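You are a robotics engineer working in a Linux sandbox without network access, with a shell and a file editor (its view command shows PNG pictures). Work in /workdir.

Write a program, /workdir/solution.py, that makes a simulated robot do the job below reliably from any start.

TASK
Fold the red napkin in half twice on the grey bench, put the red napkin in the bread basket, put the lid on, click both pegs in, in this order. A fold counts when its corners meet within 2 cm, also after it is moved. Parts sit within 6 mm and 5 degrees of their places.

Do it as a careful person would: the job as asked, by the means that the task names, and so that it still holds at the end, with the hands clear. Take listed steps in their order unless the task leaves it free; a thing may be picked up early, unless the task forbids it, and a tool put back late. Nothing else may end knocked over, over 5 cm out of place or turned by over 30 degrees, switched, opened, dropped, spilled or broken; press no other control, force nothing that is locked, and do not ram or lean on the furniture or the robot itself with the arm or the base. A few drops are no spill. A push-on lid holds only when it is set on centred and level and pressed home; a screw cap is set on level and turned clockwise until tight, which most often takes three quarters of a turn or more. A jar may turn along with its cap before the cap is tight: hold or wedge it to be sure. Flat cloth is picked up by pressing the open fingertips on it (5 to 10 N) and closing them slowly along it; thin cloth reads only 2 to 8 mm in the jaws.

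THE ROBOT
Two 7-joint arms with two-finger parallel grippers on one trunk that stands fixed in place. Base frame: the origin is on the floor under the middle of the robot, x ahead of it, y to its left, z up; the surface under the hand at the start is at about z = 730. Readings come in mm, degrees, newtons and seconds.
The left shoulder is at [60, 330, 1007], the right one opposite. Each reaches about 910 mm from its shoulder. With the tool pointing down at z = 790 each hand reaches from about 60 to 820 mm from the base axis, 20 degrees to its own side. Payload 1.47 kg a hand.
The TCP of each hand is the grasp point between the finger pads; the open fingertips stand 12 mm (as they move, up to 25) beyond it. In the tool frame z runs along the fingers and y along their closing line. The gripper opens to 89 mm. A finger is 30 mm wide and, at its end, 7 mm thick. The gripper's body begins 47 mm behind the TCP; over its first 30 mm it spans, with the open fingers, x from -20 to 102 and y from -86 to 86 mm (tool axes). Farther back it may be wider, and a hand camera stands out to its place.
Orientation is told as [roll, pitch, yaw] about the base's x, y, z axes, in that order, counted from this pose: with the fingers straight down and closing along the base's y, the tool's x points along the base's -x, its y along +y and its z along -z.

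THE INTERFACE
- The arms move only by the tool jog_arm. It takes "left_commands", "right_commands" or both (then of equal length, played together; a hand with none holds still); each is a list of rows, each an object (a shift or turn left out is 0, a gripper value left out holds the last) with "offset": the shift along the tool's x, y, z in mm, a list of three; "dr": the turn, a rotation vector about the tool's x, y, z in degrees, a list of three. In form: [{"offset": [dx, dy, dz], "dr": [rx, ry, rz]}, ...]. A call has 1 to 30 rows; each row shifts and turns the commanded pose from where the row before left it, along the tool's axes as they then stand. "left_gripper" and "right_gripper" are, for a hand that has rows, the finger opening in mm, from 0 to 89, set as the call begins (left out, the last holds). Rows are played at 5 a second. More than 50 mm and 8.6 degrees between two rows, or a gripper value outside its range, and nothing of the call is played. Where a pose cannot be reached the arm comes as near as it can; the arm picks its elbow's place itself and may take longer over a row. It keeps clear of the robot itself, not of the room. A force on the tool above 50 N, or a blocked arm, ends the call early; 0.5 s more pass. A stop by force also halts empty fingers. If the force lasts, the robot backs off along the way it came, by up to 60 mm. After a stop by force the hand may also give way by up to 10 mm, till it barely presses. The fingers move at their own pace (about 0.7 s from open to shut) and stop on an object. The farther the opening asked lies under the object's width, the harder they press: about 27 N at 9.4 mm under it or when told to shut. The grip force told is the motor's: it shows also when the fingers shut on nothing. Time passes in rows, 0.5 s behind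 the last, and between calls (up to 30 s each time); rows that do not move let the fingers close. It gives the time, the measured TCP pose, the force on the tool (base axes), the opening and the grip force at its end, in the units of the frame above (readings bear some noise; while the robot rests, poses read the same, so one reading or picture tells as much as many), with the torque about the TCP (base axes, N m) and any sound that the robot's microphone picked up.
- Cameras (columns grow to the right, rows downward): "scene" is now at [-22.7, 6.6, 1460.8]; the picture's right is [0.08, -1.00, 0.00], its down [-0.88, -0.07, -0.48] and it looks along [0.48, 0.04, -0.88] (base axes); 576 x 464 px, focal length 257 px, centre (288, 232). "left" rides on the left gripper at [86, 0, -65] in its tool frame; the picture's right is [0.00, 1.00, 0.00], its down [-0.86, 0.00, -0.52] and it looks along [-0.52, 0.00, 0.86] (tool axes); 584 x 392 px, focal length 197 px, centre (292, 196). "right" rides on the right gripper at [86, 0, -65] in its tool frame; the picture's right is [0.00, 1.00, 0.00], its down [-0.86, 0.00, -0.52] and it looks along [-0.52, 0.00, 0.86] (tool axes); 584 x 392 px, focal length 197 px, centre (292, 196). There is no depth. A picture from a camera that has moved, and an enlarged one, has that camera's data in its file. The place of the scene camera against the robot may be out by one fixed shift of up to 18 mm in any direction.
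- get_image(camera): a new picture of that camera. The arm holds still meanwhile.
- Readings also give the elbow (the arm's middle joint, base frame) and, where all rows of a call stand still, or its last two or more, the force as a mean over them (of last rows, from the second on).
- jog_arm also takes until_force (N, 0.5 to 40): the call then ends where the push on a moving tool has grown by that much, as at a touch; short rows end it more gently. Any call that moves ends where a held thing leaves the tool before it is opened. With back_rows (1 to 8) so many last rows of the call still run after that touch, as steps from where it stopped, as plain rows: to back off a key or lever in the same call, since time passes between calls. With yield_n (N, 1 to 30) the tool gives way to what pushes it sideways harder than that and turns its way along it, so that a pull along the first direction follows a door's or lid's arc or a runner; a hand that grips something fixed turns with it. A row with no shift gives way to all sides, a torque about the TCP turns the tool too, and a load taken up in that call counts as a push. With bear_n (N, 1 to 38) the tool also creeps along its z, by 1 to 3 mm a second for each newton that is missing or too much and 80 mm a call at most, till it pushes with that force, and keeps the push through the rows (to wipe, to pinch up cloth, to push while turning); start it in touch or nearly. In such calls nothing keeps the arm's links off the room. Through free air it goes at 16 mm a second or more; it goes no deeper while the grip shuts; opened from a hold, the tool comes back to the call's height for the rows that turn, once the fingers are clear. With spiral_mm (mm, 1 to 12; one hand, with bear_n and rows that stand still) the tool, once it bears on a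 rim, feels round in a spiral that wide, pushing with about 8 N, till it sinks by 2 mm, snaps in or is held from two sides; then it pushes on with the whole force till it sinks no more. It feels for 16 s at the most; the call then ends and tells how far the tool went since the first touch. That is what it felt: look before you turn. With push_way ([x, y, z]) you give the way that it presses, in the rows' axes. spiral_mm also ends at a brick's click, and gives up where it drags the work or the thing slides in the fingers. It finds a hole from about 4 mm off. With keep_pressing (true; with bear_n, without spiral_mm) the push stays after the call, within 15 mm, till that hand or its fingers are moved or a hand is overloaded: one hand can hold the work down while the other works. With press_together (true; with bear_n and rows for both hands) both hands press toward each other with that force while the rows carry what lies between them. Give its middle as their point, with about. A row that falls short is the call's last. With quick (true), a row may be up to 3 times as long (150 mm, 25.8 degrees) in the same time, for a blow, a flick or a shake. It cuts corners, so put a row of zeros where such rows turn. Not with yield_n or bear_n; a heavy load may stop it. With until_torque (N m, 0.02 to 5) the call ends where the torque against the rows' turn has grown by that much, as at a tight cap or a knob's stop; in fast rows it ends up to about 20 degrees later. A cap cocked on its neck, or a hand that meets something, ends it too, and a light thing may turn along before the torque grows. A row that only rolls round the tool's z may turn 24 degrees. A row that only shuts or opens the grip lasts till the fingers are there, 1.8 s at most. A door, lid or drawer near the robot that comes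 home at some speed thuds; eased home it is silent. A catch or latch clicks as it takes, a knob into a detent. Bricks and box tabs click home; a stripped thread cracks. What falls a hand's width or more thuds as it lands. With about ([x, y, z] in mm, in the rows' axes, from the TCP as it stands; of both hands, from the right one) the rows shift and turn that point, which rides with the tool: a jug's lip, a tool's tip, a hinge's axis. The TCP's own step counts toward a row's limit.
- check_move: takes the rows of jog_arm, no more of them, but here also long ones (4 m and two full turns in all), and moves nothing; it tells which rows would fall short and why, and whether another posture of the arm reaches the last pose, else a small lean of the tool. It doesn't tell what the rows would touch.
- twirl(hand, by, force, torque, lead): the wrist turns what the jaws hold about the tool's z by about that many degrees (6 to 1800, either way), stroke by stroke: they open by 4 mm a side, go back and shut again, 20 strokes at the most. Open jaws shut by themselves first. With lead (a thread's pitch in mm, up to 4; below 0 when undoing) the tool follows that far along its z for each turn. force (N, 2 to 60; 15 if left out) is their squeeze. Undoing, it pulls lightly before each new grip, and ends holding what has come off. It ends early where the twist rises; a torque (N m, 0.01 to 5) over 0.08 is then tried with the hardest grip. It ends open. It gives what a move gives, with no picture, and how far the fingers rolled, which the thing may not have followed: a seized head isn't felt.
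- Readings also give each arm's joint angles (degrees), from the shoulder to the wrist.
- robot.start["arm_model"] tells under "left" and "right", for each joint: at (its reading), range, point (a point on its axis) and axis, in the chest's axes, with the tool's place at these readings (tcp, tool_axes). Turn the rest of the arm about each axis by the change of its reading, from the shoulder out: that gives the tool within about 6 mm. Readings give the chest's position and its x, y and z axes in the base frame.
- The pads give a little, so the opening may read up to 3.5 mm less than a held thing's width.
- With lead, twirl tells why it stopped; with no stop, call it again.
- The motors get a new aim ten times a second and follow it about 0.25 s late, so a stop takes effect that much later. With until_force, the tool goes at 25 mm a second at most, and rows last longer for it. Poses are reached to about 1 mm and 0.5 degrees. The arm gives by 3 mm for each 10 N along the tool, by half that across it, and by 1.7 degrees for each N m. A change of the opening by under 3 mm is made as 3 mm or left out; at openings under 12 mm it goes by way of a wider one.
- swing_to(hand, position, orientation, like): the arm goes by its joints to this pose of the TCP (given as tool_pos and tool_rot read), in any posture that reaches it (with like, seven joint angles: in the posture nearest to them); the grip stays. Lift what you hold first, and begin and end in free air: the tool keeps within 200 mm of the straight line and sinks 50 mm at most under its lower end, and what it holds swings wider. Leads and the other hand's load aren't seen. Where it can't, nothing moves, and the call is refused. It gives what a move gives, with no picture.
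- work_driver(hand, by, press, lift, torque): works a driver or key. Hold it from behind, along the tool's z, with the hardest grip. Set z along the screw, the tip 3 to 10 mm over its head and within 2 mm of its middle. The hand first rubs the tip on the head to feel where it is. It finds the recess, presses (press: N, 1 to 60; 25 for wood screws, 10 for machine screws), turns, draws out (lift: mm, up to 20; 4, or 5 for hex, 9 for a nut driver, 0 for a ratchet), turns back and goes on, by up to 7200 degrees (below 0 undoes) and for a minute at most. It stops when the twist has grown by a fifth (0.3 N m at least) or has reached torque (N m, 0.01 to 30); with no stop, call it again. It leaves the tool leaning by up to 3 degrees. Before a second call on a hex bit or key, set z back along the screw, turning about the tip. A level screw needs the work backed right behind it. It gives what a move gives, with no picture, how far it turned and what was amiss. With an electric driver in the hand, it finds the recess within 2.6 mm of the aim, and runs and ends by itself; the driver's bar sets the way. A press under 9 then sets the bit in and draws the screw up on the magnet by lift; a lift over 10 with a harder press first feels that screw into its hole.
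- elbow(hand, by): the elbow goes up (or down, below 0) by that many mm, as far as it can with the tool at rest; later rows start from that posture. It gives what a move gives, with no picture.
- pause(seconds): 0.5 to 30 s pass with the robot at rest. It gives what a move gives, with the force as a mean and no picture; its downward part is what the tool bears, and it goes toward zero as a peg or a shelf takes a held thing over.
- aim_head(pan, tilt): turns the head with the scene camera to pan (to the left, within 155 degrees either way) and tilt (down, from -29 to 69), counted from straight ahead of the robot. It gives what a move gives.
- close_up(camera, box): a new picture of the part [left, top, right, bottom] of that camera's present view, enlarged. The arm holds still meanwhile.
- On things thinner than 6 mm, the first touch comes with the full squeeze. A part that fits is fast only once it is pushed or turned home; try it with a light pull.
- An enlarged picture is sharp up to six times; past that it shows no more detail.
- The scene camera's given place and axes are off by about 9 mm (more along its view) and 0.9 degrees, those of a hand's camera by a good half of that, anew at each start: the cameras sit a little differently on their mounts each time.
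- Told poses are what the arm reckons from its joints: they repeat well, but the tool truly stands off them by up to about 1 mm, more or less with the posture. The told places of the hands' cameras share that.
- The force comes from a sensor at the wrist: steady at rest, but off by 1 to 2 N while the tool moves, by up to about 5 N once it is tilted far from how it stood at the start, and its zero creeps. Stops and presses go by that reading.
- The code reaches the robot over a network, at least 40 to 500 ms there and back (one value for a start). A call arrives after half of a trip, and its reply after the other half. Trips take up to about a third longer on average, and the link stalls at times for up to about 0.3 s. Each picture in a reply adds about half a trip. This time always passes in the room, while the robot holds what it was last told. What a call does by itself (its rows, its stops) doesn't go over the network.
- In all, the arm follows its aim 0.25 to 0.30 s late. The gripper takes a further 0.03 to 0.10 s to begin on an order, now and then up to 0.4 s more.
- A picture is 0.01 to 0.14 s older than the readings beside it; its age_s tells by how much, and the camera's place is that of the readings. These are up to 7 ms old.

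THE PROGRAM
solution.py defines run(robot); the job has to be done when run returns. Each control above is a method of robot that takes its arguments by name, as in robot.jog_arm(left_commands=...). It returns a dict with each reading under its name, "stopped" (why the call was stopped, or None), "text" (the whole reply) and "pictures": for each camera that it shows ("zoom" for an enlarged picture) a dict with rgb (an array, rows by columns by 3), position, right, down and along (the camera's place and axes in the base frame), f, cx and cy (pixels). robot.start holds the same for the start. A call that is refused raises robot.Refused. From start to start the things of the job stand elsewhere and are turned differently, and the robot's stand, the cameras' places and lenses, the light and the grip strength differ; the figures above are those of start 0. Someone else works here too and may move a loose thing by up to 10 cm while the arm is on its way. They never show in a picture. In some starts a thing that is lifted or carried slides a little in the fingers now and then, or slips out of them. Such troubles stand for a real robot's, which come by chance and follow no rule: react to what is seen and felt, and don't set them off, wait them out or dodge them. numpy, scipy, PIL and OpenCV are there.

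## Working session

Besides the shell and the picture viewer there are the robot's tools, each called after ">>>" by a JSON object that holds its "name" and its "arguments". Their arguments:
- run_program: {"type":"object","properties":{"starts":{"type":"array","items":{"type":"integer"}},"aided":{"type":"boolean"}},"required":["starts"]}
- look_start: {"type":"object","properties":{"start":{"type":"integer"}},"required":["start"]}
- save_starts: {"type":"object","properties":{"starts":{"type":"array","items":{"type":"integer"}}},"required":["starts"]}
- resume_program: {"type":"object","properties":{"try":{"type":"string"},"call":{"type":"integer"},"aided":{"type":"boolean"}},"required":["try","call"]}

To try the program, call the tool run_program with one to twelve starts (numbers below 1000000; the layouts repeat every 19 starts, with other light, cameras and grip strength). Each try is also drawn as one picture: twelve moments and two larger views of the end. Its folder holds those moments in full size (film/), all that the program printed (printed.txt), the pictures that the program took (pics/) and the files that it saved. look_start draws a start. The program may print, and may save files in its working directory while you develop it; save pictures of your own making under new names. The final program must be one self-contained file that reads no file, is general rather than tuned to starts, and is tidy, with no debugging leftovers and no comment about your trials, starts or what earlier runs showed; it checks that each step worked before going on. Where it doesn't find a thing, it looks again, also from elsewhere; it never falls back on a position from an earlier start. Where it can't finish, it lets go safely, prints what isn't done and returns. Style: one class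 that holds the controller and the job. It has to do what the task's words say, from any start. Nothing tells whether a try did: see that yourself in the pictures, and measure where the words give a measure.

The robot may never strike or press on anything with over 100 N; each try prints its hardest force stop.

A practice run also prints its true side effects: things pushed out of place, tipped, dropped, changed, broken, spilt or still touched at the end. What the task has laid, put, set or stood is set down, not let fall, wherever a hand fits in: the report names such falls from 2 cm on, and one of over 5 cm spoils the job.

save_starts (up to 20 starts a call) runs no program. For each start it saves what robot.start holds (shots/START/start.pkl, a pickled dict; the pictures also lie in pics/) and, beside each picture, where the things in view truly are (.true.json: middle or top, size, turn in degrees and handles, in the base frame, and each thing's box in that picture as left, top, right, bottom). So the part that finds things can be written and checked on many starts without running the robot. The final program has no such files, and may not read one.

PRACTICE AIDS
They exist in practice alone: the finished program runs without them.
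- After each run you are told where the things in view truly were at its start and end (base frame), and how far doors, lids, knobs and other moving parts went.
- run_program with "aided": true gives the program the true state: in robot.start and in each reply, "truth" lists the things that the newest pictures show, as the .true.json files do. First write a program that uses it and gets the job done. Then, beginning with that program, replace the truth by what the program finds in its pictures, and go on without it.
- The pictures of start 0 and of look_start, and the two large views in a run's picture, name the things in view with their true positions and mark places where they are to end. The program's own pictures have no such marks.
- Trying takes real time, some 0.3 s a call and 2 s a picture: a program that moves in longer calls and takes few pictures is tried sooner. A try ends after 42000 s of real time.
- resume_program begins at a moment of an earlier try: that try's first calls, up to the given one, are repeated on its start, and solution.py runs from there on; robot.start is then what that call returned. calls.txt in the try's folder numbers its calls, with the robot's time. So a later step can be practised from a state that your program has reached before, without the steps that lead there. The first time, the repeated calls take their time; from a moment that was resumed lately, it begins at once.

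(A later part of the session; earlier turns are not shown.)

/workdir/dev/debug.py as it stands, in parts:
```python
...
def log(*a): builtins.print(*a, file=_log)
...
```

```bash
cd /workdir; cat src/d_control.py; cat dev/debug.py; cat dev/tips2.py dev/looks.py; cat res.sh lg.sh build.sh
```

```text
class Job:
    """The controller and the job. A step that goes wrong raises RuntimeError and is tried again."""

    def __init__(self, robot):
        self.robot = robot
        self.state = dict(robot.start)
        self.mount = {}
        self.wall = None
        self.lid = self.basket = self.rack = None
        self.pegs = []
        self.heap = self.lane = np.zeros((0, 2))
        self.zone = self.entry = self.way = self.last = self.peg_home = None
        self.seats = []
        self.folds = self.passes = self.area = self.redone = self.flips = self.mishaps = 0
        self.stowed = self.peg_ready = self.snapped = False
        self.lost = True
        self.taken = {}
        self.chance = np.random.default_rng(0)

    # ------------------------------------------------------------ moving

    def pose(self, hand):
        axes = Rotation.from_euler('xyz', self.state[hand + '_tool_rot'], degrees=True).as_matrix() @ TOOL_DOWN
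        tip = vec(*self.state[hand + '_tool_pos']) + TIP * axes[:, 2]
        yaw, lean = yaw_and_lean(axes)
        rolled = bearing(outward(hand, tip)) + 180 + SIDE[hand] * self.state[hand + '_joint angles'][6]
        return make_pose(tip, rolled + wrap(yaw - rolled), lean)

    def opening(self, hand):
        return self.state[hand + '_opening']

    def holding(self, hand):
        return self.opening(hand) > 1 and self.state[hand + '_finger_force'] > 10

    def force(self, hand):
        return vec(*self.state[hand + '_ft_force'])

    def wall_overlap(self, pose, opening):
        """How far a hand would stand in the safety margin of the wall and its sill (below 0: clear)."""
        if self.wall is None:
            return 0.
        points = hull(pose, opening)
        limit = np.clip(.35 * (SILL_LOW - points[:, 2]) - SILL_OUT - 10, -SILL_OUT - 10, -5)
        return float(np.max(points[:, 0] - self.wall - limit))

    def aim(self, hand, tip, yaw, opening=0, uneven=40.):
        """A pose at tip that leans as little as reach and wall allow, and at most by uneven toward one finger."""
        pose, closing = make_pose(tip, wrist_yaw(hand, tip, yaw)[0]), heading(yaw + 90)
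        for _ in range(60):
            if overreach(hand, pose) > 0:
                lean = pose.lean + outward(hand, tip)
            elif self.wall_overlap(pose, opening) > 0:
                lean = pose.lean + vec(1, 0, 0)
            elif cramp(hand, pose) > 0 and norm(pose.lean) < 20:
                lean = pose.lean - outward(hand, tip)
            else:
                break
            lean -= closing * (lean @ closing - np.clip(lean @ closing, -uneven, uneven))
            pose = make_pose(tip, pose.yaw, lean * min(1, 40 / max(norm(lean), 1)))
        return pose

    def strain(self, hand, pose, opening, but=()):
        """What speaks against a pose: 0 if it is upright, in easy reach and clear of everything."""
        points = hull(pose, opening)
        low = points[points[:, 2] < BENCH_Z + 62]
        room = self.clearance(low, but).min() if len(low) else 99
        roll = wrist_yaw(hand, pose.tip, pose.yaw)[1]
        beyond = max(overreach(hand, pose), self.wall_overlap(pose, opening), BENCH_Z + 6 - points[8:, 2].min())
        return (.5 * norm(pose.lean) + 6 * max(0, 6 - room) + max(0, roll - 150) + .5 * max(0, cramp(hand, pose) - 20)
                + 100 * (roll > 170) + 100 * (beyond > 3))

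    def hover(self, hand, pose, height, opening):
        """A pose over the given one, drawn toward the robot as far as reach and wall ask."""
        pose = shifted(pose, UP * height)
        while overreach(hand, pose) > 0:
            pose = shifted(pose, -3 * outward(hand, pose.tip))
        return shifted(pose, vec(-max(0, self.wall_overlap(pose, opening)), 0, 0))

    def jog(self, rows, grip=None, limit=False, **options):
        """Play rows for one or both hands. Gives the reason of a stop; one by overload counts as a fault, unless limit."""
        arguments = {hand + '_commands': hand_rows for hand, hand_rows in rows.items()}
        for hand in rows if grip is not None else ():
            arguments[hand + '_gripper'] = float(grip[hand] if isinstance(grip, dict) else grip)
            if arguments[hand + '_gripper'] > self.opening(hand):
                self.taken.pop(hand, None)
        self.state.update(self.robot.jog_arm(**arguments, **options))
        stopped = self.state['stopped'] or ''
        self.snapped |= any(line.startswith('heard') and 'snap' in line for line in self.state['text'].splitlines())
        if not limit and ('blocked' in stopped or 'passed its limit' in stopped):
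            raise RuntimeError(stopped)
        return stopped

    def hold(self, hands, rows=1, grip=None, **options):
        """Stand still, while the fingers move or the hands bear down."""
        return self.jog({hand: [{'offset': [0, 0, 0]}] * rows for hand in hands}, grip, **options)

    def track(self, start, end, count, opening):
        """So many steps from pose to pose, which give way to the wall."""
        poses = [between(start, end, k / count) for k in range(count + 1)]
        overlaps = [self.wall_overlap(pose, opening) for pose in poses]
        return [shifted(pose, vec(min(0, max(0, overlaps[0], overlaps[-1]) - overlap), 0, 0)) for pose, overlap in zip(poses, overlaps)]

    def move(self, ways, step=45., grip=None, settle=0, **options):
        """Take one or both hands through their poses together. Gives the reason of a stop, if any."""
        ways = {hand: [self.pose(hand)] + (way if isinstance(way, list) else [way]) for hand, way in ways.items()}
        rows = {hand: [] for hand in ways}
        for leg in range(len(next(iter(ways.values()))) - 1):
            ends = {hand: way[leg:leg + 2] for hand, way in ways.items()}
            count = 1 + int(max(max(norm(b.tip - a.tip) / step, np.hypot(b.yaw - a.yaw, norm(b.lean - a.lean)) / 8)
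                                for a, b in ends.values()))
            while True:
                tracks = {hand: self.track(a, b, count, self.opening(hand)) for hand, (a, b) in ends.items()}
                if all(norm(q.tip - p.tip) < 45.5 for poses in tracks.values() for p, q in zip(poses, poses[1:])):
                    break
                count += 1
            for hand, poses in tracks.items():
                for p, q in zip(poses, poses[1:]):
                    shift = q.tip - p.tip - TIP * (q.axes[:, 2] - p.axes[:, 2])
                    turn = Rotation.from_matrix(p.axes.T @ q.axes).as_rotvec()
                    rows[hand].append({'offset': (p.axes.T @ shift).tolist(), 'dr': np.degrees(turn).tolist()})
        rows = {hand: hand_rows + [{'offset': [0, 0, 0]}] * settle for hand, hand_rows in rows.items()}
        for first in range(0, len(next(iter(rows.values()))), 30):
            stopped = self.jog({hand: hand_rows[first:first + 30] for hand, hand_rows in rows.items()}, grip, **options)
            if stopped:
                return stopped
        return ''

    def go(self, ways, step=45., grip=None, settle=0, within=8.):
        """Move, and make sure that the hands arrive."""
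        goals = {hand: way[-1] if isinstance(way, list) else way for hand, way in ways.items()}
        for _ in range(3):
            stopped = self.move(ways, step, grip, settle)
            if not stopped and all(norm(self.pose(hand).tip - goal.tip) < within for hand, goal in goals.items()):
                return
            if any(hand in self.taken and self.opening(hand) < .6 for hand in goals):
                raise RuntimeError('something slipped out of a hand')
            ways = self.remaining(ways) if stopped else goals
        raise RuntimeError('a hand does not get to its place')

    def remaining(self, ways):
        """What is left of the ways after a stop."""
        hand, way = next(iter(ways.items()))
        if not isinstance(way, list):
            return ways
        tip = self.pose(hand).tip
        detours = [norm(tip - a.tip) + norm(b.tip - tip) - norm(b.tip - a.tip) for a, b in zip(way, way[1:])]
        passed = next((k + 1 for k, detour in enumerate(detours) if detour < 2), 0)
        return {hand: way[passed:] for hand, way in ways.items()}

    def route(self, hand, goal, opening, height=110.):
        """The way up from the bench, across, and down to a pose."""
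        start = self.pose(hand)
        return [self.hover(hand, pose, max(0, BENCH_Z + height - pose.tip[2]), opening) for pose in (start, goal)] + [goal]

    def travel(self, goals, grip=None, height=110., settle=0):
        """Bring hands to their poses over the things on the bench."""
        widest = {hand: max(self.opening(hand), (grip[hand] if isinstance(grip, dict) else grip) or 0) for hand in goals}
        self.go({hand: self.route(hand, goal, widest[hand], height) for hand, goal in goals.items()}, grip=grip, settle=settle)

    def rest_pose(self, hand):
        return make_pose((400, SIDE[hand] * 440, 1010), 180 + SIDE[hand] * 90)

    def rest(self, *hands):
        """Bring hands out of the way, each to its own side."""
        goals = {hand: self.rest_pose(hand) for hand in hands}
        goals = {hand: goal for hand, goal in goals.items() if norm(self.pose(hand).tip - goal.tip) > 20}
        if goals:
            self.travel(goals)

    def make_room(self, hand, point):
        """Send the other hand away if it stands near where this one is to work."""
        other = HANDS[hand == 'left']
        if SIDE[hand] * (min(point[1], self.pose(hand).tip[1], key=lambda y: SIDE[hand] * y) - self.pose(other).tip[1]) < 330:
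            self.rest(other)

    def straighten(self, hand):
        """Give an arm its plain elbow-up posture, high over the bench."""
        now = self.pose(hand)
        place = vec(380, SIDE[hand] * 330, 1080)
        self.go({hand: [make_pose((min(now.tip[0], 450), now.tip[1], max(now.tip[2], 1000)), now.yaw, now.lean),
                        make_pose(place, now.yaw)]}, within=40.)
        self.state.update(self.robot.swing_to(hand=hand, position=(place + UP * TIP).tolist(),
                                              orientation=[0, 0, 180 + SIDE[hand] * 20], like=[5, -10, 0, 120, 0, 70, 0]))

    def ease_arms(self):
        """Straighten an arm whose joints have wandered far from the plain posture."""
        for hand in HANDS:
            joints = self.state[hand + '_joint angles']
            if max(abs(joints[k]) for k in (0, 2, 4)) > 70 or joints[5] < 0:
                self.make_room(hand, vec(380, SIDE[hand] * 330, 0))
                self.straighten(hand)

    # ------------------------------------------------------------ looking

    def picture(self, hand, centre=None, half=None):
        """A picture by a hand's camera; with centre and half, enlarged to that part of the bench."""
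        if centre is None:
            return make_view(self.robot.get_image(camera=hand)['pictures'][hand], self.mount[hand])
        pose, lens = self.pose(hand), self.lens[hand]
        camera = SimpleNamespace(place=pose.tip + pose.axes @ CAMERA_PLACE, axes=pose.axes @ CAMERA_AXES, f=lens.f, centre=lens.centre)
        uv = project(camera, [centre + half * heading(a) for a in range(0, 360, 30)])
        size = vec(*lens.rgb.shape[1::-1])
        low, high = np.clip(uv.min(0), 0, size), np.clip(uv.max(0), 0, size)
        span = size * np.clip(((high - low) / size).max(), 1 / 6, 1)
        low = np.clip((low + high - span) / 2, 0, size - span)
        reply = self.robot.close_up(camera=hand, box=[int(round(v)) for v in (*low, *(low + span))])
        return make_view(reply['pictures']['zoom'], self.mount[hand])

    def viewpoint(self, hand, centre, distance, yaw=None, pitch=13.):
        """A pose that has the camera so far over centre, or as near to that as is safe."""
        yaw = 180 + SIDE[hand] * 90 if yaw is None else yaw
        for back in range(0, 200, 8):
            lean = vec(.15 * min(back, 110), 0, 0) - heading(yaw) * pitch
            tip = centre + vec(-back, 0, distance) - tool_axes(yaw, lean) @ CAMERA_PLACE
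            pose = make_pose(tip, wrist_yaw(hand, tip, yaw)[0], lean)
            if max(overreach(hand, pose), self.wall_overlap(pose, 89)) <= 0:
                break
        return self.hover(hand, pose, 0, 89)

    def look(self, hand, centre, half, distance, yaw=None, pitch=13., grip=None):
        goal = self.viewpoint(hand, centre, distance, yaw, pitch)
        self.make_room(hand, goal.tip)
        self.travel({hand: goal}, grip, settle=2)
        return self.picture(hand, centre, half)

    def calibrate(self):
        """Find how each hand camera truly sits, from the open fingers in its picture."""
        self.lens = {hand: make_view(self.robot.get_image(camera=hand)['pictures'][hand]) for hand in HANDS}
        if min(self.opening(hand) for hand in HANDS) < 88:
            self.hold(HANDS, 4, grip=89)
        for hand in HANDS:
            (u, v), f, fits = self.lens[hand].centre, self.lens[hand].f, []
            for _ in range(5):
                box = [int(u - .68 * f), int(v - .08 * f), int(u + .68 * f), int(v + .83 * f)]
                fits.append(fit_mount(make_view(self.robot.close_up(camera=hand, box=box)['pictures']['zoom']), self.opening(hand)))
                if fits[-1][1] < .3:
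                    break
                self.go({hand: shifted(self.pose(hand), vec(-25, SIDE[hand] * 40, 10))}, settle=2)
            mount, miss = min(fits, key=lambda fit: fit[1])
            self.mount[hand] = mount if miss < .5 else np.zeros(6)

    def bench_grid(self, step=2.):
        return make_grid((self.wall - BENCH_DEPTH / 2, 0), (BENCH_DEPTH / 2 - 4, BENCH_HALF + 120), step)

    def survey(self, shift):
        """Map the bench from high above: wall, lid, basket, rack, pegs and napkin."""
        high = lambda hand, y: make_pose((440 + shift, y + shift, 1130), 180 + SIDE[hand] * 90)
        self.travel({'left': high('left', 540), 'right': high('right', -400)}, settle=2)
        views = [self.picture(hand) for hand in HANDS]
        self.travel({'left': high('left', 130)}, settle=2)
        views.append(self.picture('left'))
        self.wall = self.wall or find_wall(views)
        if self.wall is None:
            raise RuntimeError('the far edge of the bench is not seen')
        grid = self.bench_grid()
        self.note_weaves(views, grid)
        racks = [(view, rack) for view in views for rack in find_racks(view, grid, (self.lid, self.basket))]
        if racks and not self.rack:
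            self.rack = min(racks, key=lambda pair: norm(at(pair[0].place) - pair[1].centre))[1]
        self.pegs = []
        for view in views:
            self.note_pegs(view, grid, forget=False)
        self.heap = max((find_napkin(view, grid) for view in views), key=len)

    def note_weaves(self, views, grid):
        """Enter the lid and the basket in the map."""
        sightings = [(view, weave) for view in views for weave in find_weave(view, grid)]
        sightings.sort(key=lambda pair: (not pair[1].whole, norm(at(pair[0].place) - pair[1].centre)))
        found = {}
        for view, weave in sightings:
            if all(norm(weave.centre - other.centre) > 150 for other in found.values()):
                weave.knob = find_knob(view, weave.centre, 150)
                found.setdefault('basket' if weave.knob is None else 'lid', weave)
        if 'lid' not in found or not ('basket' in found or self.basket):
            raise RuntimeError('the lid or the basket is not seen')
        if 'basket' in found:
            self.basket = SimpleNamespace(**vars(found['basket']), half=123., level=BLOCK_TOP, hole=BASKET_HOLE, holes=[])
        covered = norm(found['lid'].centre - self.basket.centre) < 150
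        self.lid = SimpleNamespace(**vars(found['lid']), half=129., level=TAB_TOP + BLOCK_TOP * covered, hole=LID_HOLE, holes=[])
        if not covered:
            self.locate('right', self.basket)
            self.locate(hand_for(self.lid.centre), self.lid)

    def check_weaves(self, view, napkin):
        """Make sure that a picture of the napkin shows the lid and the basket only where the map has them."""
        grid = napkin.grid
        straw = colours(*top_view(view, grid, 30.)).straw & ~morph(napkin.mask, cv2.MORPH_DILATE, 15 / grid.step)
        straw = morph(ndimage.gaussian_filter(straw.astype(float), 5 / grid.step) > .3, cv2.MORPH_OPEN, 12 / grid.step)
        if self.rack:
            straw &= box_distance(grid.xy, self.rack.centre, self.rack.yaw, (46, 17)) > 20
        stray = np.minimum(*(weave_distance(grid.xy[straw], thing) for thing in (self.lid, self.basket))) > 22
        if stray.sum() * grid.step ** 2 > 300:
            raise RuntimeError('the lid or the basket has been moved')

    def note_pegs(self, view, grid, forget=True):
        """Enter the pegs that a picture shows in the map, and strike out those that it shows to be gone."""
        found = [peg for peg in find_pegs(view, grid) if self.wall - BENCH_DEPTH < peg.centre[0] < self.wall
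                 and all(norm(lift_to(view, peg.centre, PEG_TOP - 6) - at(hole, PEG_TOP - 6)) > 20 for hole in self.seats)]
        if forget:
            shown = ndimage.binary_erosion(top_view(view, grid)[1], iterations=int(12 / grid.step)).astype(float)
            self.pegs = [peg for peg in self.pegs if not sample(grid, shown, [peg.centre], 0)[0]]
        for peg in found:
            twins = [other for other in self.pegs if norm(other.centre - peg.centre) < 18]
            if peg.whole or not twins:
                self.pegs = [other for other in self.pegs if all(other is not twin for twin in twins)] + [peg]
        return found

    def locate(self, hand, thing):
        """Measure the lid or the basket by its two holes. Gives whether they are seen."""
        for shift in ((0, 0, 0), (30, 0, 0), (-30, 30, 0)):
            view = self.look(hand, at(thing.centre + shift, thing.level), 195, 390)
            pair = find_hole_pair(view, thing.centre, thing.level, thing.hole)
            if pair:
                vars(thing).update(vars(pair))
                return True
            weaves = find_weave(self.picture(hand), make_grid(thing.centre, 300, 2.))
            if weaves:
                thing.centre = min((weave.centre for weave in weaves), key=lambda centre: norm(centre - thing.centre))
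        return False

    def clearance(self, points, but=()):
        """The distance of points from the things on the bench."""
        distances = [weave_distance(points, thing) for thing in (self.lid, self.basket) if all(thing is not b for b in but)]
        distances += [box_distance(points, peg.centre, bearing(peg.way), (PEG_LENGTH / 2, PEG_RADIUS), 5)
                      for peg in self.pegs if all(peg is not b for b in but)]
        if self.rack:
            distances.append(box_distance(points, self.rack.centre, self.rack.yaw, (46, 17)))
        return np.min(distances, 0)

    def free_spot(self, hands, room, cost, but=(), edge=None, back=110.):
        """The cheapest place within easy reach that has so much room around it, or None."""
        xy = self.bench_grid(5.).xy.reshape(-1, 2)
        fits = (self.clearance(xy, but) > room) & (xy[:, 0] > self.wall - BENCH_DEPTH + (edge or room))
        fits &= (xy[:, 0] < self.wall - back) & (abs(xy[:, 1]) < BENCH_HALF - (edge or room) * .6)
        for hand in hands:
            fits &= abs(np.linalg.norm(xy - SHOULDER[hand][:2], axis=1) - 450) < 225
        for taken in (self.heap, self.lane):
            if len(taken):
                fits[fits] = spatial.cKDTree(taken).query(xy[fits])[0] > room
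        return at(xy[fits][np.argmin(cost(xy[fits]))]) if fits.any() else None


import os, builtins, time, pickle, traceback, glob
_log = open('log.txt', 'a', buffering=1)
np.set_printoptions(suppress=True, linewidth=200, precision=1)
def log(*a): builtins.print(*a, file=_log)
class Proxy:
    def __init__(s, robot): s.r = robot; s.start = robot.start; s.Refused = robot.Refused; s.n = 0; s.t = 0; s.truth = robot.start.get('truth'); s.job = None
    def __getattr__(s, name):
        f = getattr(s.r, name)
        def call(**kw):
            import sys
            fr = sys._getframe(1); names = []
            while fr and len(names) < 7:
                if fr.f_code.co_name not in ('_hd', '_pl', '_mv', '_pt', 'p', '_sm', '_cu', '_sp', 'jog', 'move', 'go', 'run', 'attempt', '_pic', '_ch', '_pi', '_vn', '_hg', '_wk', 'work', 'both', 'main', '<module>', '<dictcomp>', '<listcomp>', '<lambda>') and fr.f_code.co_filename.endswith('solution.py'): names.append(fr.f_code.co_name)
                fr = fr.f_back
            t = time.time(); o = f(**kw); s.n += 1; s.t = o.get('time_s', s.t)
            if o.get('truth'): s.truth = o['truth']
            txt = f"#{s.n} {s.t:.1f} r{time.time()-t:.1f} {'/'.join(names[::-1][-4:])} {name[:4]} " + ' '.join(f'{k}={v if not isinstance(v, list) or "commands" not in k else len(v)}'.replace('_commands', '').replace('_gripper', 'G') for k, v in kw.items())
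            for h in HANDS:
                if h + '_commands' in kw or kw.get('hand') == h:
                    R = Rotation.from_euler('xyz', o[h + '_tool_rot'], degrees=True).as_matrix() @ TOOL_DOWN; y, l = yaw_and_lean(R)
                    txt += f"\n      {h[0]} {np.array(o[h+'_tool_pos'])+TIP*R[:,2]} y{y:.0f} l{l[:2].round()} F{o[h+'_ft_force']}{o[h+'_torque'] if 'bear_n' in kw else ''} o{o[h+'_opening']}/{o[h+'_finger_force']:.0f} J{np.round(o[h+'_joint angles']).astype(int).tolist()}"
            if name not in ('close_up', 'get_image'):
                for l in o['text'].split('\n'):
                    if l and not l.startswith(('time_s', 'left_', 'right_', 'chest', 'head', 'left joints allow', 'right joints allow')): txt += '\n      > ' + l[:260]
            else:
                s.last = o
            log(txt)
            return o
        return call
def mark(job, tag):
    d = {k: v for k, v in vars(job).items() if k not in ('robot', 'state', '_view')}
    pickle.dump(d, open(f'state_{tag}.pkl', 'wb')); log('MARK', tag, 'call', job.robot.n, 't', job.robot.t)
def restore(job, path):
    vars(job).update(pickle.load(open(path, 'rb')))
    if 'left_tool_pos' not in job.state: job.state.update(job.robot.pause(seconds=.5))
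def start_no(): return int(os.getcwd().split('start')[-1].split('_')[0])
def truth(job, name):
    return [t for t in job.robot.truth or [] if t['name'] == name and 'centre' in t]
def run(robot):
    job = Job(Proxy(robot))
    try: main(job)
    except Exception as e:
        log(traceback.format_exc()); builtins.print('ERR', str(e)[:80])

_looks = []
def keep(job, tag, view=None, **more):
    """save the newest picture with truth"""
    view = view or job._view; t = [t for t in job.robot.truth or [] if t['name'] == 'red napkin']; t = t[0] if t else None
    v = SimpleNamespace(**vars(view)); v.rgb = cv2.imencode('.png', view.rgb[:, :, ::-1])[1]
    _looks.append(dict(tag=tag, view=v, truth=t, call=job.robot.n, t=job.robot.t, zone=job.zone, **more)); pickle.dump(_looks, open('looks.pkl', 'wb'))
    if t:
        Q = np.array(t['own_corners']); d = lambda a, b: int(norm(Q[a] - Q[b]))
        log('RES', tag, 'call', job.robot.n, 't', round(job.robot.t), 'sides', d(0, 1), d(1, 2), d(2, 3), d(3, 0), 'diag', d(0, 2), d(1, 3), 'open', t['lies_open'], 'top', t['top_z'] - 730)
    else: log('RES', tag, 'call', job.robot.n, 't', round(job.robot.t))
_picture = Job.picture
def _pic(job, *a, **k):
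    job._view = _picture(job, *a, **k); return job._view
Job.picture = _pic
_choose = Job.choose_holds
def _ch(job, *a):
    g, way = _choose(job, *a)
    if g is None: log('RES NO HOLDS'); return g, way
    poses = g.poses; log('RES holds', g.askew, way, [(p.tip[:2].round(), round(p.yaw), p.lean[:2].round()) for p in poses.values()])
    if _looks: _looks[-1]['spots'] = list(poses.values()); pickle.dump(_looks, open('looks.pkl', 'wb'))
    return g, way
Job.choose_holds = _ch

def own(job):
    job.robot.get_image(camera='scene'); t = truth(job, 'red napkin')
    return np.array(t[0]['own_corners']) if t else None
def where(job, tag):
    Q = own(job)
    if Q is not None:
        t = truth(job, 'red napkin')[0]
        log('RES', tag, (Q - [0, 0, 730]).astype(int).tolist(), 'max', int(spatial.distance.pdist(Q).max()), 'open', t['lies_open'], 'top', t['top_z'] - 730, 'op', job.opening('left'), job.opening('right'))
    return Q

_pinch = Job.pinch
def _pi(job, poses, *a):
    try: _pinch(job, poses, *a)
    finally:
        log('RES op', [job.opening(h) for h in poses])
        if getattr(job, 'verbose', 0): where(job, 'pinched'); tips(job, 'pinched', list(poses))
Job.pinch = _pi

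_tips = []
def tips(job, tag, hands=('right',)):
    for h in hands:
        L = job.lens[h]; (u, v), f = L.centre, L.f
        rgb = job.robot.close_up(camera=h, box=[int(u - .5 * f), int(v - .1 * f), int(u + .5 * f), int(v + .57 * f)])['pictures']['zoom']['rgb']
        im = np.ascontiguousarray(np.asarray(rgb)[:, :, ::-1]); cv2.putText(im, f'{tag} {h[0]} {job.opening(h)}', (4, 22), 0, .8, (0, 255, 255), 2)
        _tips.append(im); cv2.imwrite('tip_%02d.png' % len(_tips), im)
import sys,glob,cv2,numpy as np,re
kind,cols,s=sys.argv[1],int(sys.argv[2]),float(sys.argv[3]); ims=[]
for r in sys.argv[4:]:
    for d in sorted(glob.glob('/workdir/runs/'+r+'*')):
        tags=[]
        for l in open(d+'/log.txt'):
            if l.startswith('RES === ridge'): tags+=['open','ridge']
            if l.startswith('RES === scoop'): tags+=['scoop']
        for t,f in zip(tags,sorted(glob.glob(d+'/tip_*.png'))):
            if t in kind:
                im=cv2.imread(f); cv2.putText(im,d.split('start')[-1],(500,40),0,1.2,(0,255,255),3); ims.append(cv2.resize(im,(int(584*s),int(392*s)),interpolation=cv2.INTER_AREA))
ims+=[np.zeros_like(ims[0])]*(-len(ims)%cols)
cv2.imwrite('/workdir/view/m.png',np.vstack([np.hstack(ims[k:k+cols]) for k in range(0,len(ims),cols)]))
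import sys; sys.path.insert(0,'/workdir/dev')
from cv import *
def load(d):
    try: L=pickle.load(open(d+'/looks.pkl','rb'))
    except FileNotFoundError: return []
    for e in L: e['view'].rgb=cv2.imdecode(e['view'].rgb,1)[:,:,::-1].copy()
    return L
def pic(e,tag,half=235,s=.55):
    c=e['truth']['centre'] if e['truth'] else e['zone']; g=make_grid(c,half,1.2); nap=map_napkin(e['view'],g)
    return draw(e['view'],g,nap,e['truth'],tag+' '+e['tag'],e.get('spots'),s)
if __name__=='__main__':
    run=sys.argv[1]; ims=[]; cols=int(sys.argv[2]); s=float(sys.argv[3])
    for st in sys.argv[4:]:
        L=load(f'runs/{run}_start{st}'); L=[e for k,e in enumerate(L) if e['tag'][0]=='p' and (k+1==len(L) or L[k+1]['tag']!=e['tag'])]
        row=[pic(e,st,s=s) for e in L][:cols]; ims+=row+[np.zeros((4,4,3),np.uint8)]*(cols-len(row))
    sheet(ims,cols)
#!/bin/bash
# res.sh RUN : one line a start
for d in runs/$1*; do echo -n "${d##*start}: "; grep "RES\|Error" $d/log.txt | grep -v "holds\|RES op\|cleared\|zone\|log(\|hanging\|RES half\|RES quarter\|RES stowed\|RES f[123]\|RES curl" | sed 's/RES //; s/call [0-9]* t [0-9]* sides.*open//; s/ top \([0-9]*\).0//; s/stopped in //; s/PRINT Trying again: /!/; s/=== //; s/call [0-9]* t [0-9]*//' | cut -c1-50 | tr -s ' ' | uniq | tr '\n' '|'; echo; done
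#!/bin/bash
# compact log: lg.sh DIR [from-pattern]
grep -v "^#[0-9]* [0-9.]* r[0-9.]* [a-z_/]* \(clos\|get_\)" $1/log.txt | sed 's/ J\[.*//; s/; the commanded pose.*//; s/stopped in row/row/; s/the force on the tool changed by as much as was asked/touch/; s/ r[0-9]*\.[0-9] / /; s/main\///; s/jog_ //; s/l\[ *-\?0\. *-\?0\.\] //' | tr -s ' ' | awk '/^ /{printf "%s", $0; next}{printf "\n%s", $0}' | cut -c1-${2:-230}
#!/bin/sh
cd /workdir; cat src/*.py dev/debug.py "$@" > solution.py; python3 -c "import ast;ast.parse(open('solution.py').read())"
```

```bash
cd /workdir; cat src/c_cloth.py; ls runs/118_start69 runs/118_start67 | head -120
```

```text
# ---------------------------------------------------------------- reading the napkin

def map_napkin(view, grid, height=2.):
    """The napkin as a picture shows it, or None: mask, outline (anticlockwise), and redness (1: a red check)."""
    image, seen = top_view(view, grid, height)
    look = colours(image, seen)
    peg = morph(morph(look.peg, cv2.MORPH_OPEN, 6 / grid.step), cv2.MORPH_DILATE, 3 / grid.step)
    red = morph(morph(look.napkin & ~peg, cv2.MORPH_CLOSE, 6 / grid.step), cv2.MORPH_OPEN, 3 / grid.step)
    parts = blobs(red)
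    if not parts or parts[0].sum() * grid.step ** 2 < 60 ** 2:
        return None
    redness = look.redness / np.percentile(look.redness[parts[0]], 80)
    mask = parts[0] | (morph(parts[0], cv2.MORPH_DILATE, 6 / grid.step) & (redness > .17) & (look.hue < .42) & ~peg)
    mask = ndimage.binary_fill_holes(morph(mask, cv2.MORPH_CLOSE, 5 / grid.step))
    border = max(cv2.findContours(mask.astype(np.uint8), cv2.RETR_EXTERNAL, cv2.CHAIN_APPROX_NONE)[0], key=len)
    line = ndimage.gaussian_filter1d(grid.origin + border[:, 0, ::-1] * grid.step, 2, axis=0, mode='wrap')
    line = line if cv2.contourArea(line.astype(np.float32), True) > 0 else line[::-1]
    way = np.r_[0, np.cumsum(np.linalg.norm(np.diff(line, axis=0), axis=1))]
    outline = np.column_stack([np.interp(np.arange(0, way[-1]), way, line[:, k]) for k in (0, 1)])
    return SimpleNamespace(grid=grid, mask=mask, redness=redness, outline=outline, area=mask.sum() * grid.step ** 2,
                           image=image, seen_from=view.place, centre=at(grid.xy[mask].mean(0)), whole=seen[morph(mask, cv2.MORPH_DILATE, 3)].all()
                           and not (mask[[0, -1]].any() or mask[:, [0, -1]].any()))


def bends(outline, span):
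    """By how many degrees an outline turns at each point, judged over span to either side (above 0: outward)."""
    before, after = outline - np.roll(outline, span, 0), np.roll(outline, -span, 0) - outline
    return wrap(np.degrees(np.arctan2(after[:, 1], after[:, 0]) - np.arctan2(before[:, 1], before[:, 0])))


def match_check(napkin, origin, way, side, offsets, turns, pattern):
    """Where a piece of the check pattern fits best near origin, its u along way and its v to that side.

    Gives the fit (1 at best), the origin and the way.
    """
    uv, wanted = pattern
    ways = np.array([heading(bearing(way) + turn)[:2] for turn in turns])
    frames = np.stack([ways, side * ways[:, ::-1] * (-1, 1)], 1)
    shifts = np.array([(u, v) for u in offsets[0] for v in offsets[1]])
    values = sample(napkin.grid, napkin.redness, origin[:2] + (shifts[:, None] + uv) @ frames[:, None])
    values -= values.mean(-1, keepdims=True)
    fit = values @ unit(wanted - wanted.mean()) / (np.linalg.norm(values, axis=-1) + 1e-6)
    turn, shift = np.unravel_index(fit.argmax(), fit.shape)
    return float(fit.max()), at(origin[:2] + shifts[shift] @ frames[turn]), vec(*ways[turn], 0)


def check_pattern(u_range, v_range, corner):
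    """Points around the first red check at the napkin's edge or corner, with their redness."""
    u, v = np.meshgrid(np.arange(*u_range, 1.), np.arange(*v_range, 1.), indexing='ij')
    redness = np.where((u % CHECK >= CHECK - STRIPE) | (v % CHECK >= CHECK - STRIPE), .3, 1.)
    redness[(v < 0) | (corner & (u < 0))] = .12
    redness = ndimage.gaussian_filter(redness, 1.5, mode='nearest')
    return np.column_stack([u[::2, ::2].ravel(), v[::2, ::2].ravel()]) + .5, redness[::2, ::2].ravel()


def cream_sign(napkin, origin, way, inward):
    """Above 0 if a cream stripe runs along the edge outside the red check at origin."""
    line = origin + np.arange(5, 25, 2.)[:, None] * way
    band, bench, stripe = (vec(*(np.median(sample(napkin.grid, napkin.image[..., channel], line + depth * inward))
                                 for channel in range(3))) for depth in (-4, -12, 31))
    return float((band - bench) @ (stripe - bench) / max(norm(stripe - bench) ** 2, 1) - .42)


def find_corners(napkin):
    """The napkin's own corners that lie flat on the bare bench, best first.

    Each has its tip, the ways of its two edges and whether these are cream.
    """
    outline, pattern = napkin.outline, check_pattern((-5, 46), (-5, 46), True)
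    bend = bends(outline, 24)
    corners = []
    for k in np.flatnonzero((bend == ndimage.maximum_filter1d(bend, 41, mode='wrap')) & (bend > 55) & (bend < 125)):
        tip = outline[k]
        middle = unit(outline[(k + 24) % len(outline)] - tip) + unit(outline[k - 24] - tip)
        fit, origin, way = match_check(napkin, tip, heading(bearing(middle) - 45), 1, [np.arange(-6, 8, 1.5)] * 2,
                                       range(-15, 16, 3), pattern)
        ways = [way, across(way)]
        cream = [cream_sign(napkin, origin, ways[j], ways[1 - j]) > 0 for j in (0, 1)]
        tip = origin - STRIPE * (cream[0] * ways[1] + cream[1] * ways[0])
        corners.append(SimpleNamespace(fit=fit, tip=tip, origin=origin, ways=ways, cream=cream))
    return sorted(corners, key=lambda corner: -corner.fit)


def follow_edge(napkin, corner, j):
    """The checks along one edge of a corner, as far as that edge lies open.

    Each has its origin, a point on the edge, the ways along and inward, and how flat the napkin lies there (1 at best).
    """
    side, rim, inner = 1 - 2 * j, check_pattern((-14, 42), (-10, 22), False), check_pattern((-10, 38), (6, 66), False)
    origin, way, checks = corner.origin, corner.ways[j], []
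    for _ in range(9):
        fit, origin, way = match_check(napkin, origin + CHECK * way, way, side, (np.arange(-9, 3.1, 1.5), np.arange(-9, 9.1, 1.5)),
                                       range(-30, 31, 5), rim)
        inward = side * across(way)
        if fit < .6 or sample(napkin.grid, napkin.mask.astype(float), [origin + 14 * way - 12 * inward])[0] > .5:
            break
        flat = match_check(napkin, origin, way, side, [np.arange(-3, 3.1, 1.5)] * 2, range(-12, 13, 3), inner)[0]
        point = origin + 14 * way - STRIPE * corner.cream[j] * inward
        checks.append(SimpleNamespace(origin=origin, point=point, way=way, inward=inward, flat=flat))
    return checks


def make_hold(place, way, inward=None, corner=False):
    """A place to lift by, the way from it along the held edge to the other hand, and, on a true edge, the way inward."""
    return SimpleNamespace(place=at(place), way=unit(at(way) - at((0, 0))), inward=inward, corner=corner)


def find_holds(napkin, side=(0, 0, 0)):
    """Pairs of places to lift the napkin by, each with its merit.

    Best are the corners of a whole edge, then a corner and a far point of its edge, then any two ends of the heap.
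    Places toward side are preferred.
    """
    def by_corner(corner, j):
        return make_hold(corner.tip, corner.ways[j], corner.ways[1 - j], True)

    corners = [corner for corner in find_corners(napkin) if corner.fit > .76]
    pairs = []
    for corner in corners:
        corner.edges = [follow_edge(napkin, corner, j) for j in (0, 1)]
        for j, checks in enumerate(corner.edges):
            for count, check in enumerate(checks, 1):
                merit = 12 + 7 * count - 2 * sum(other.flat < .45 for other in checks[:count]) + 110 * (min(check.flat, .65) - .5)
                far = make_hold(check.point, -check.way, check.inward)
                pairs.append((merit + 40 * (corner.fit - .8), [by_corner(corner, j), far]))
    for k, a in enumerate(corners):
        for b in corners[:k]:
            ends = [[(norm(one.edges[j][-1].point - other.tip) if len(one.edges[j]) > 7 else 99,
                      -one.ways[j] @ (other.tip - one.tip), j) for j in (0, 1)] for one, other in ((a, b), (b, a))]
            joined, length = min(min(ends[0])[0], min(ends[1])[0]) < 45, norm(a.tip - b.tip)
            if length < NAPKIN + 12 and (joined or (sum(a.cream) + sum(b.cream)) % 2):
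                i, j = (min(end, key=lambda edge: (edge[0] > 45, edge[1]))[2] for end in ends)
                whole = joined and max(len(a.edges[i]), len(b.edges[j])) == 9 and length > NAPKIN - 20
                pairs.append((20 + 15 * joined + 60 * whole + 20 * (a.fit + b.fit), [by_corner(a, i), by_corner(b, j)]))
    outline = napkin.outline
    bend = bends(outline, 30)
    ends = [outline[k] + 24 * across(unit(outline[(k + 30) % len(outline)] - outline[k - 30]))[:2]
            for k in np.flatnonzero((bend == ndimage.maximum_filter1d(bend, 51, mode='wrap')) & (bend > 15))]
    for k, a in enumerate(ends):
        pairs += [(min(norm(a - b), 300) / 12, [make_hold(a, b - a), make_hold(b, a - b)]) for b in ends[:k]]
    return [(merit + ((a.place + b.place) / 2 - napkin.centre) @ side / 2, (a, b)) for merit, (a, b) in pairs
            if norm(a.place - b.place) > 105 + 20 * (a.corner + b.corner)]


def bounding_box(napkin, about):
    """The smallest rectangle around the napkin: its middle, the way of the side nearest to about, and the sizes along and across."""
    middle, sizes, turn = cv2.minAreaRect(napkin.outline.astype(np.float32))
    way = heading(about + wrap(turn - about, 90))
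    return at(middle), way, sizes if abs(way @ heading(turn)) > .5 else sizes[::-1]


def find_middle_line(napkin):
    """If the napkin lies spread out: the middles of two opposite edges, as holds.

    The corners with one cream edge are limp. The line runs so that none of them ends at the bottom of the stack.
    """
    centre, ahead, _ = bounding_box(napkin, 0)
    quarter = lambda corner: (np.sign((corner.tip - centre) @ ahead), np.sign((corner.tip - centre) @ across(ahead)))
    corners = {quarter(corner): corner for corner in find_corners(napkin)[::-1] if corner.fit > .74}
    if abs(bearing(ahead)) > 25 or len(corners) < 4 or napkin.area < .965 * NAPKIN ** 2 or any(
            abs(norm(a.tip - b.tip) - NAPKIN / 2 * norm(vec(*p) - q)) > 13 for p, a in corners.items() for q, b in corners.items()):
        return None
    edges = [(corner, j, follow_edge(napkin, corner, j)) for corner in corners.values() for j in (0, 1)]
    cream = sum((-(cream_sign(napkin, check.origin, check.way, check.inward) + .45) * check.inward
                 for _, _, checks in edges for check in checks), np.zeros(3))
    cream_end = sum(np.sign(cream @ way) * way for way in (ahead, across(ahead)))
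    if (cream @ ahead) * (cream @ across(ahead)) < 0:
        ahead = across(ahead)
    pattern, middles = check_pattern((-48, 42), (-6, 46), False), {hand: [] for hand in HANDS}
    for corner, j, checks in edges:
        if abs(corner.ways[j] @ ahead) > .7 and len(checks) >= 5:
            _, origin, way = match_check(napkin, checks[4].origin, checks[4].way, 1 - 2 * j,
                                         (np.arange(-3, 3.1, .5), np.arange(-3, 4.)), range(-4, 5), pattern)
            inward = (1 - 2 * j) * across(way)
            middle = origin - STRIPE * ((way @ cream_end < 0) * way + (inward @ cream_end < 0) * inward)
            middles[HANDS[int(inward @ across(ahead) > 0)]].append(middle)
    if any(not found or norm(found[0] - found[-1]) > 7 for found in middles.values()):
        return None
    middles = {hand: np.mean(found, 0) for hand, found in middles.items()}
    return {hand: make_hold(middles[hand], SIDE[hand] * (middles['right'] - middles['left'])) for hand in HANDS}


def farthest(napkin, way):
    """The point of the napkin's outline that lies farthest that way."""
    return at(napkin.outline[np.argmax(napkin.outline @ way[:2])])


def box_corner(napkin, out):
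    """The corner of the rectangle around the napkin that points along out."""
    centre, way, sizes = bounding_box(napkin, bearing(out) - 45)
    return centre + (sizes[0] / 2 - 3) * way + (sizes[1] / 2 - 3) * across(way)


def find_dog_ear(napkin):
    """If the napkin lies spread out but for a corner that is folded back: the way out to that corner."""
    _, ahead, sizes = bounding_box(napkin, 0)
    if napkin.area < .95 * NAPKIN ** 2 or max(sizes) > NAPKIN + 25:
        return None
    good = [corner.tip for corner in find_corners(napkin) if corner.fit > .74]
    outs = [heading(bearing(ahead) + turn) for turn in (45, 135, 225, 315)]
    ears = [out for out in outs if all(norm(box_corner(napkin, out) - tip) > 25 for tip in good)]
    return max(ears, key=lambda out: (box_corner(napkin, out) - farthest(napkin, out)) @ out, default=None)


def corner_holds(napkin, out):
    """Both ways to lift the spread napkin by the corner that points along out and one next to it."""
    tip, pairs = box_corner(napkin, out), []
    for turn in (90, -90):
        other = box_corner(napkin, heading(bearing(out) + turn))
        inward = unit(napkin.centre - (tip + other) / 2)
        pairs.append((0, (make_hold(tip, other - tip, inward, True), make_hold(other, tip - other, inward, True))))
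    return pairs


def edge_middle(napkin, centre, out):
    """Where the way out from centre crosses the napkin's outline."""
    u, v = ((napkin.outline - centre[:2]) @ way[:2] for way in (out, across(out)))
    return centre + np.median(u[(abs(v) < 30) & (u > 0)]) * out


def fold_miss(napkin, open_way, folds):
    """About how far the corners of a napkin that is folded so many times lie from each other.

    Its open corners point along open_way: to either side of it after one fold, and to its left after two.
    Layers that are out of line widen the outline, and the checks tell where the top layer's corner lies in it.
    """
    centre, way, sizes = bounding_box(napkin, bearing(open_way))
    wanted = vec(NAPKIN / 2, NAPKIN / folds)
    if napkin.area < .86 * sizes[0] * sizes[1] or np.min(sizes - wanted) < -10:
        return np.inf
    pattern, misses = check_pattern((6, 74), (6, 74), False), [2 * norm(np.maximum(sizes - wanted - (5, 11 - 3 * folds), 0))]
    for side in (1, -1)[:3 - folds]:
        corner, out = centre + (sizes[0] * way + side * sizes[1] * across(way)) / 2, unit(way + side * across(way))
        fit, origin, _ = match_check(napkin, corner, -way, side, [np.arange(-3, 26, 1.5)] * 2, range(-9, 10, 3), pattern)
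        misses += [norm(origin - corner) - 4 + 100 * max(0, .7 - fit), (corner - farthest(napkin, out)) @ out - 3]
    return max(misses)
runs/118_start67:
calls.txt
film
film.png
log.txt
looks.pkl
pics
printed.txt
solution.py
state_flat83.pkl
state_flat85.pkl
state_half99.pkl
state_quarter127.pkl
tip_01.png
tip_02.png
tip_03.png
tip_04.png

runs/118_start69:
calls.txt
film
film.png
log.txt
looks.pkl
moved_143.png
moved_145.png
pics
printed.txt
solution.py
state_flat73.pkl
state_flat75.pkl
state_flat89.pkl
state_flat91.pkl
state_half105.pkl
state_part151.pkl
state_quarter130.pkl
state_stowed151.pkl
tip_01.png
tip_02.png
tip_03.png
tip_04.png
```

```bash
cd /workdir; cat > dev/tips3.py <<'E'
import sys,glob,cv2,numpy as np
kind,cols,s=sys.argv[1].split(','),int(sys.argv[2]),float(sys.argv[3]); ims=[]
for r in sys.argv[4:]:
    for d in sorted(glob.glob('/workdir/runs/'+r+'*')):
        tags=[]
        for l in open(d+'/log.txt'):
            w=l.split()
            if l.startswith('RES === d') and w[2] in('d22','d34','d46'): tags+=[w[2]]
            if l.startswith('RES === ridge'): tags+=['open','ridge']
            if l.startswith('RES === scoop'): tags+=['scoop']
        for t,f in zip(tags,sorted(glob.glob(d+'/tip_*.png'))):
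            if t in kind:
                im=cv2.imread(f); cv2.putText(im,d.split('start')[-1],(500,40),0,1.2,(0,255,255),3); ims.append(cv2.resize(im,(int(584*s),int(392*s)),interpolation=cv2.INTER_AREA))
ims+=[np.zeros_like(ims[0])]*(-len(ims)%cols)
cv2.imwrite('/workdir/view/m.png',np.vstack([np.hstack(ims[k:k+cols]) for k in range(0,len(ims),cols)]))
E
python3 dev/tips3.py open,ridge 4 .75 118; ./res.sh 118 | sed 's/.*draw/draw/'
```

```text
draw 34 lift 15|flat T -2 4 B -3 -1 u [156, 155, 152, 154]|d0 T 8 4 B 5 0 u [140, 138, 139, 138]|d22 T 32 4 B 30 0 u [132, 131, 131, 131]|d34 T 44 4 B 42 0 u [125, 124, 125, 124]|ridge 3.2 2.8|shut T 75 3 B 42 0 u [135, 129, 125, 124]|quarter true 32 seen 27|TOP|
68: p0s 0.22|p1 0.43|p2 0.65|p2s 0.73|p3 0.84|p3s 0.85|p4 0.98|p4s 0.99|curl c3 true 19 seen 21|FLIP|
draw 22 lift 5|flat T 0 1 B -5 1 u [158, 155, 149, 155]|d0 T 7 0 B 2 0 u [143, 139, 137, 145]|d22 T 34 0 B 29 0 u [138, 131, 132, 138]|ridge 2.7 2.7|shut T 38 0 B 31 1 u [138, 132, 133, 139]|quarter true 17 seen 11|scoop 3.6 err 20|moved 20|moved 21|stowed true 18 seen 15|part True min 36|
draw 34 lift 5|flat T -4 1 B -2 0 u [158, 152, 150, 148]|d0 T 3 0 B 3 0 u [141, 135, 137, 132]|d22 T 25 0 B 24 0 u [134, 128, 129, 125]|d34 T 34 0 B 33 0 u [127, 121, 123, 117]|ridge 4.0 3.3|shut T 66 0 B 38 0 u [136, 130, 124, 120]|quarter true 30 seen 26|TOP|
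draw 46 lift 5|flat T -4 2 B -4 1 u [153, 151, 142, 146]|d0 T 1 2 B 0 1 u [136, 138, 129, 135]|d22 T 29 2 B 25 1 u [130, 131, 124, 129]|d34 T 39 2 B 36 1 u [125, 125, 119, 123]|d46 T 49 2 B 45 1 u [116, 117, 111, 116]|ridge 4.1 4.1|shut T 75 -9 B 71 -9 u [131, 117, 125, 116]|quarter true 61 seen 73|TOP|
draw 22 lift 15|flat T -4 -1 B -7 -4 u [153, 150, 151, 147]|d0 T 8 0 B 3 -2 u [138, 135, 139, 133]|d22 T 31 0 B 25 -2 u [131, 127, 131, 126]|ridge 3.5 12.8|shut T 47 -8 B 41 -10 u [141, 127, 140, 126]|quarter true 122 seen 65|TOP|
draw 34 lift 15|flat T 0 0 B -2 -4 u [155, 153, 150, 144]|d0 T 10 1 B 8 -3 u [139, 136, 136, 132]|d22 T 35 1 B 32 -3 u [132, 130, 129, 126]|d34 T 46 1 B 43 -3 u [124, 124, 122, 120]|ridge 3.7 12.4|shut T 64 -8 B 60 -12 u [137, 122, 133, 120]|quarter true 67 seen 69|TOP|
draw 46 lift 15|flat T -6 0 B -4 -5 u [152, 150, 151, 148]|!only one layer of the napkin was caught|half true 6 seen 99|TOP|
draw 22 lift 5|flat T -4 3 B -6 1 u [154, 150, 151, 149]|d0 T 5 3 B 1 0 u [135, 138, 135, 139]|d22 T 29 3 B 24 0 u [130, 129, 130, 130]|ridge 2.9 2.9|shut T 37 2 B 29 0 u [133, 131, 131, 131]|quarter true 14 seen 9|scoop 4.0 err 13|moved 11|moved 8|stowed true 8 seen 8|part True min 37|
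77: p0s 0.26|p1 0.66|p1s 0.82|p2 0.98|curl c1 true 6 seen 5|curl c3 true 15 seen 16|FLIP|p3 0.9|p3s 0.9|p4 1.0|curl c3 true 17 seen 16|FLIP|
draw 22 lift 15|flat T 3 6 B -5 0 u [154, 154, 151, 152]|d0 T 15 5 B 6 -2 u [136, 142, 136, 141]|d22 T 41 4 B 32 -1 u [132, 134, 131, 134]|ridge 3.5 2.9|shut T 41 4 B 32 -1 u [132, 134, 131, 134]|quarter true 20 seen 13|scoop 3.2 err 18|moved 19|moved 11|stowed true 10 seen 5|part True min 39|
draw 34 lift 15|flat T -3 0 B 12 -9 u [149, 149, 128, 151]|d0 T 4 -1 B 18 -11 u [129, 125, 115, 128]|d22 T 26 -1 B 38 -10 u [124, 119, 108, 121]|d34 T 38 -1 B 50 -9 u [120, 113, 103, 116]|ridge 3.3 12.0|shut T 54 -6 B 62 -15 u [127, 115, 109, 116]|quarter true 129 seen 99|TOP|
```

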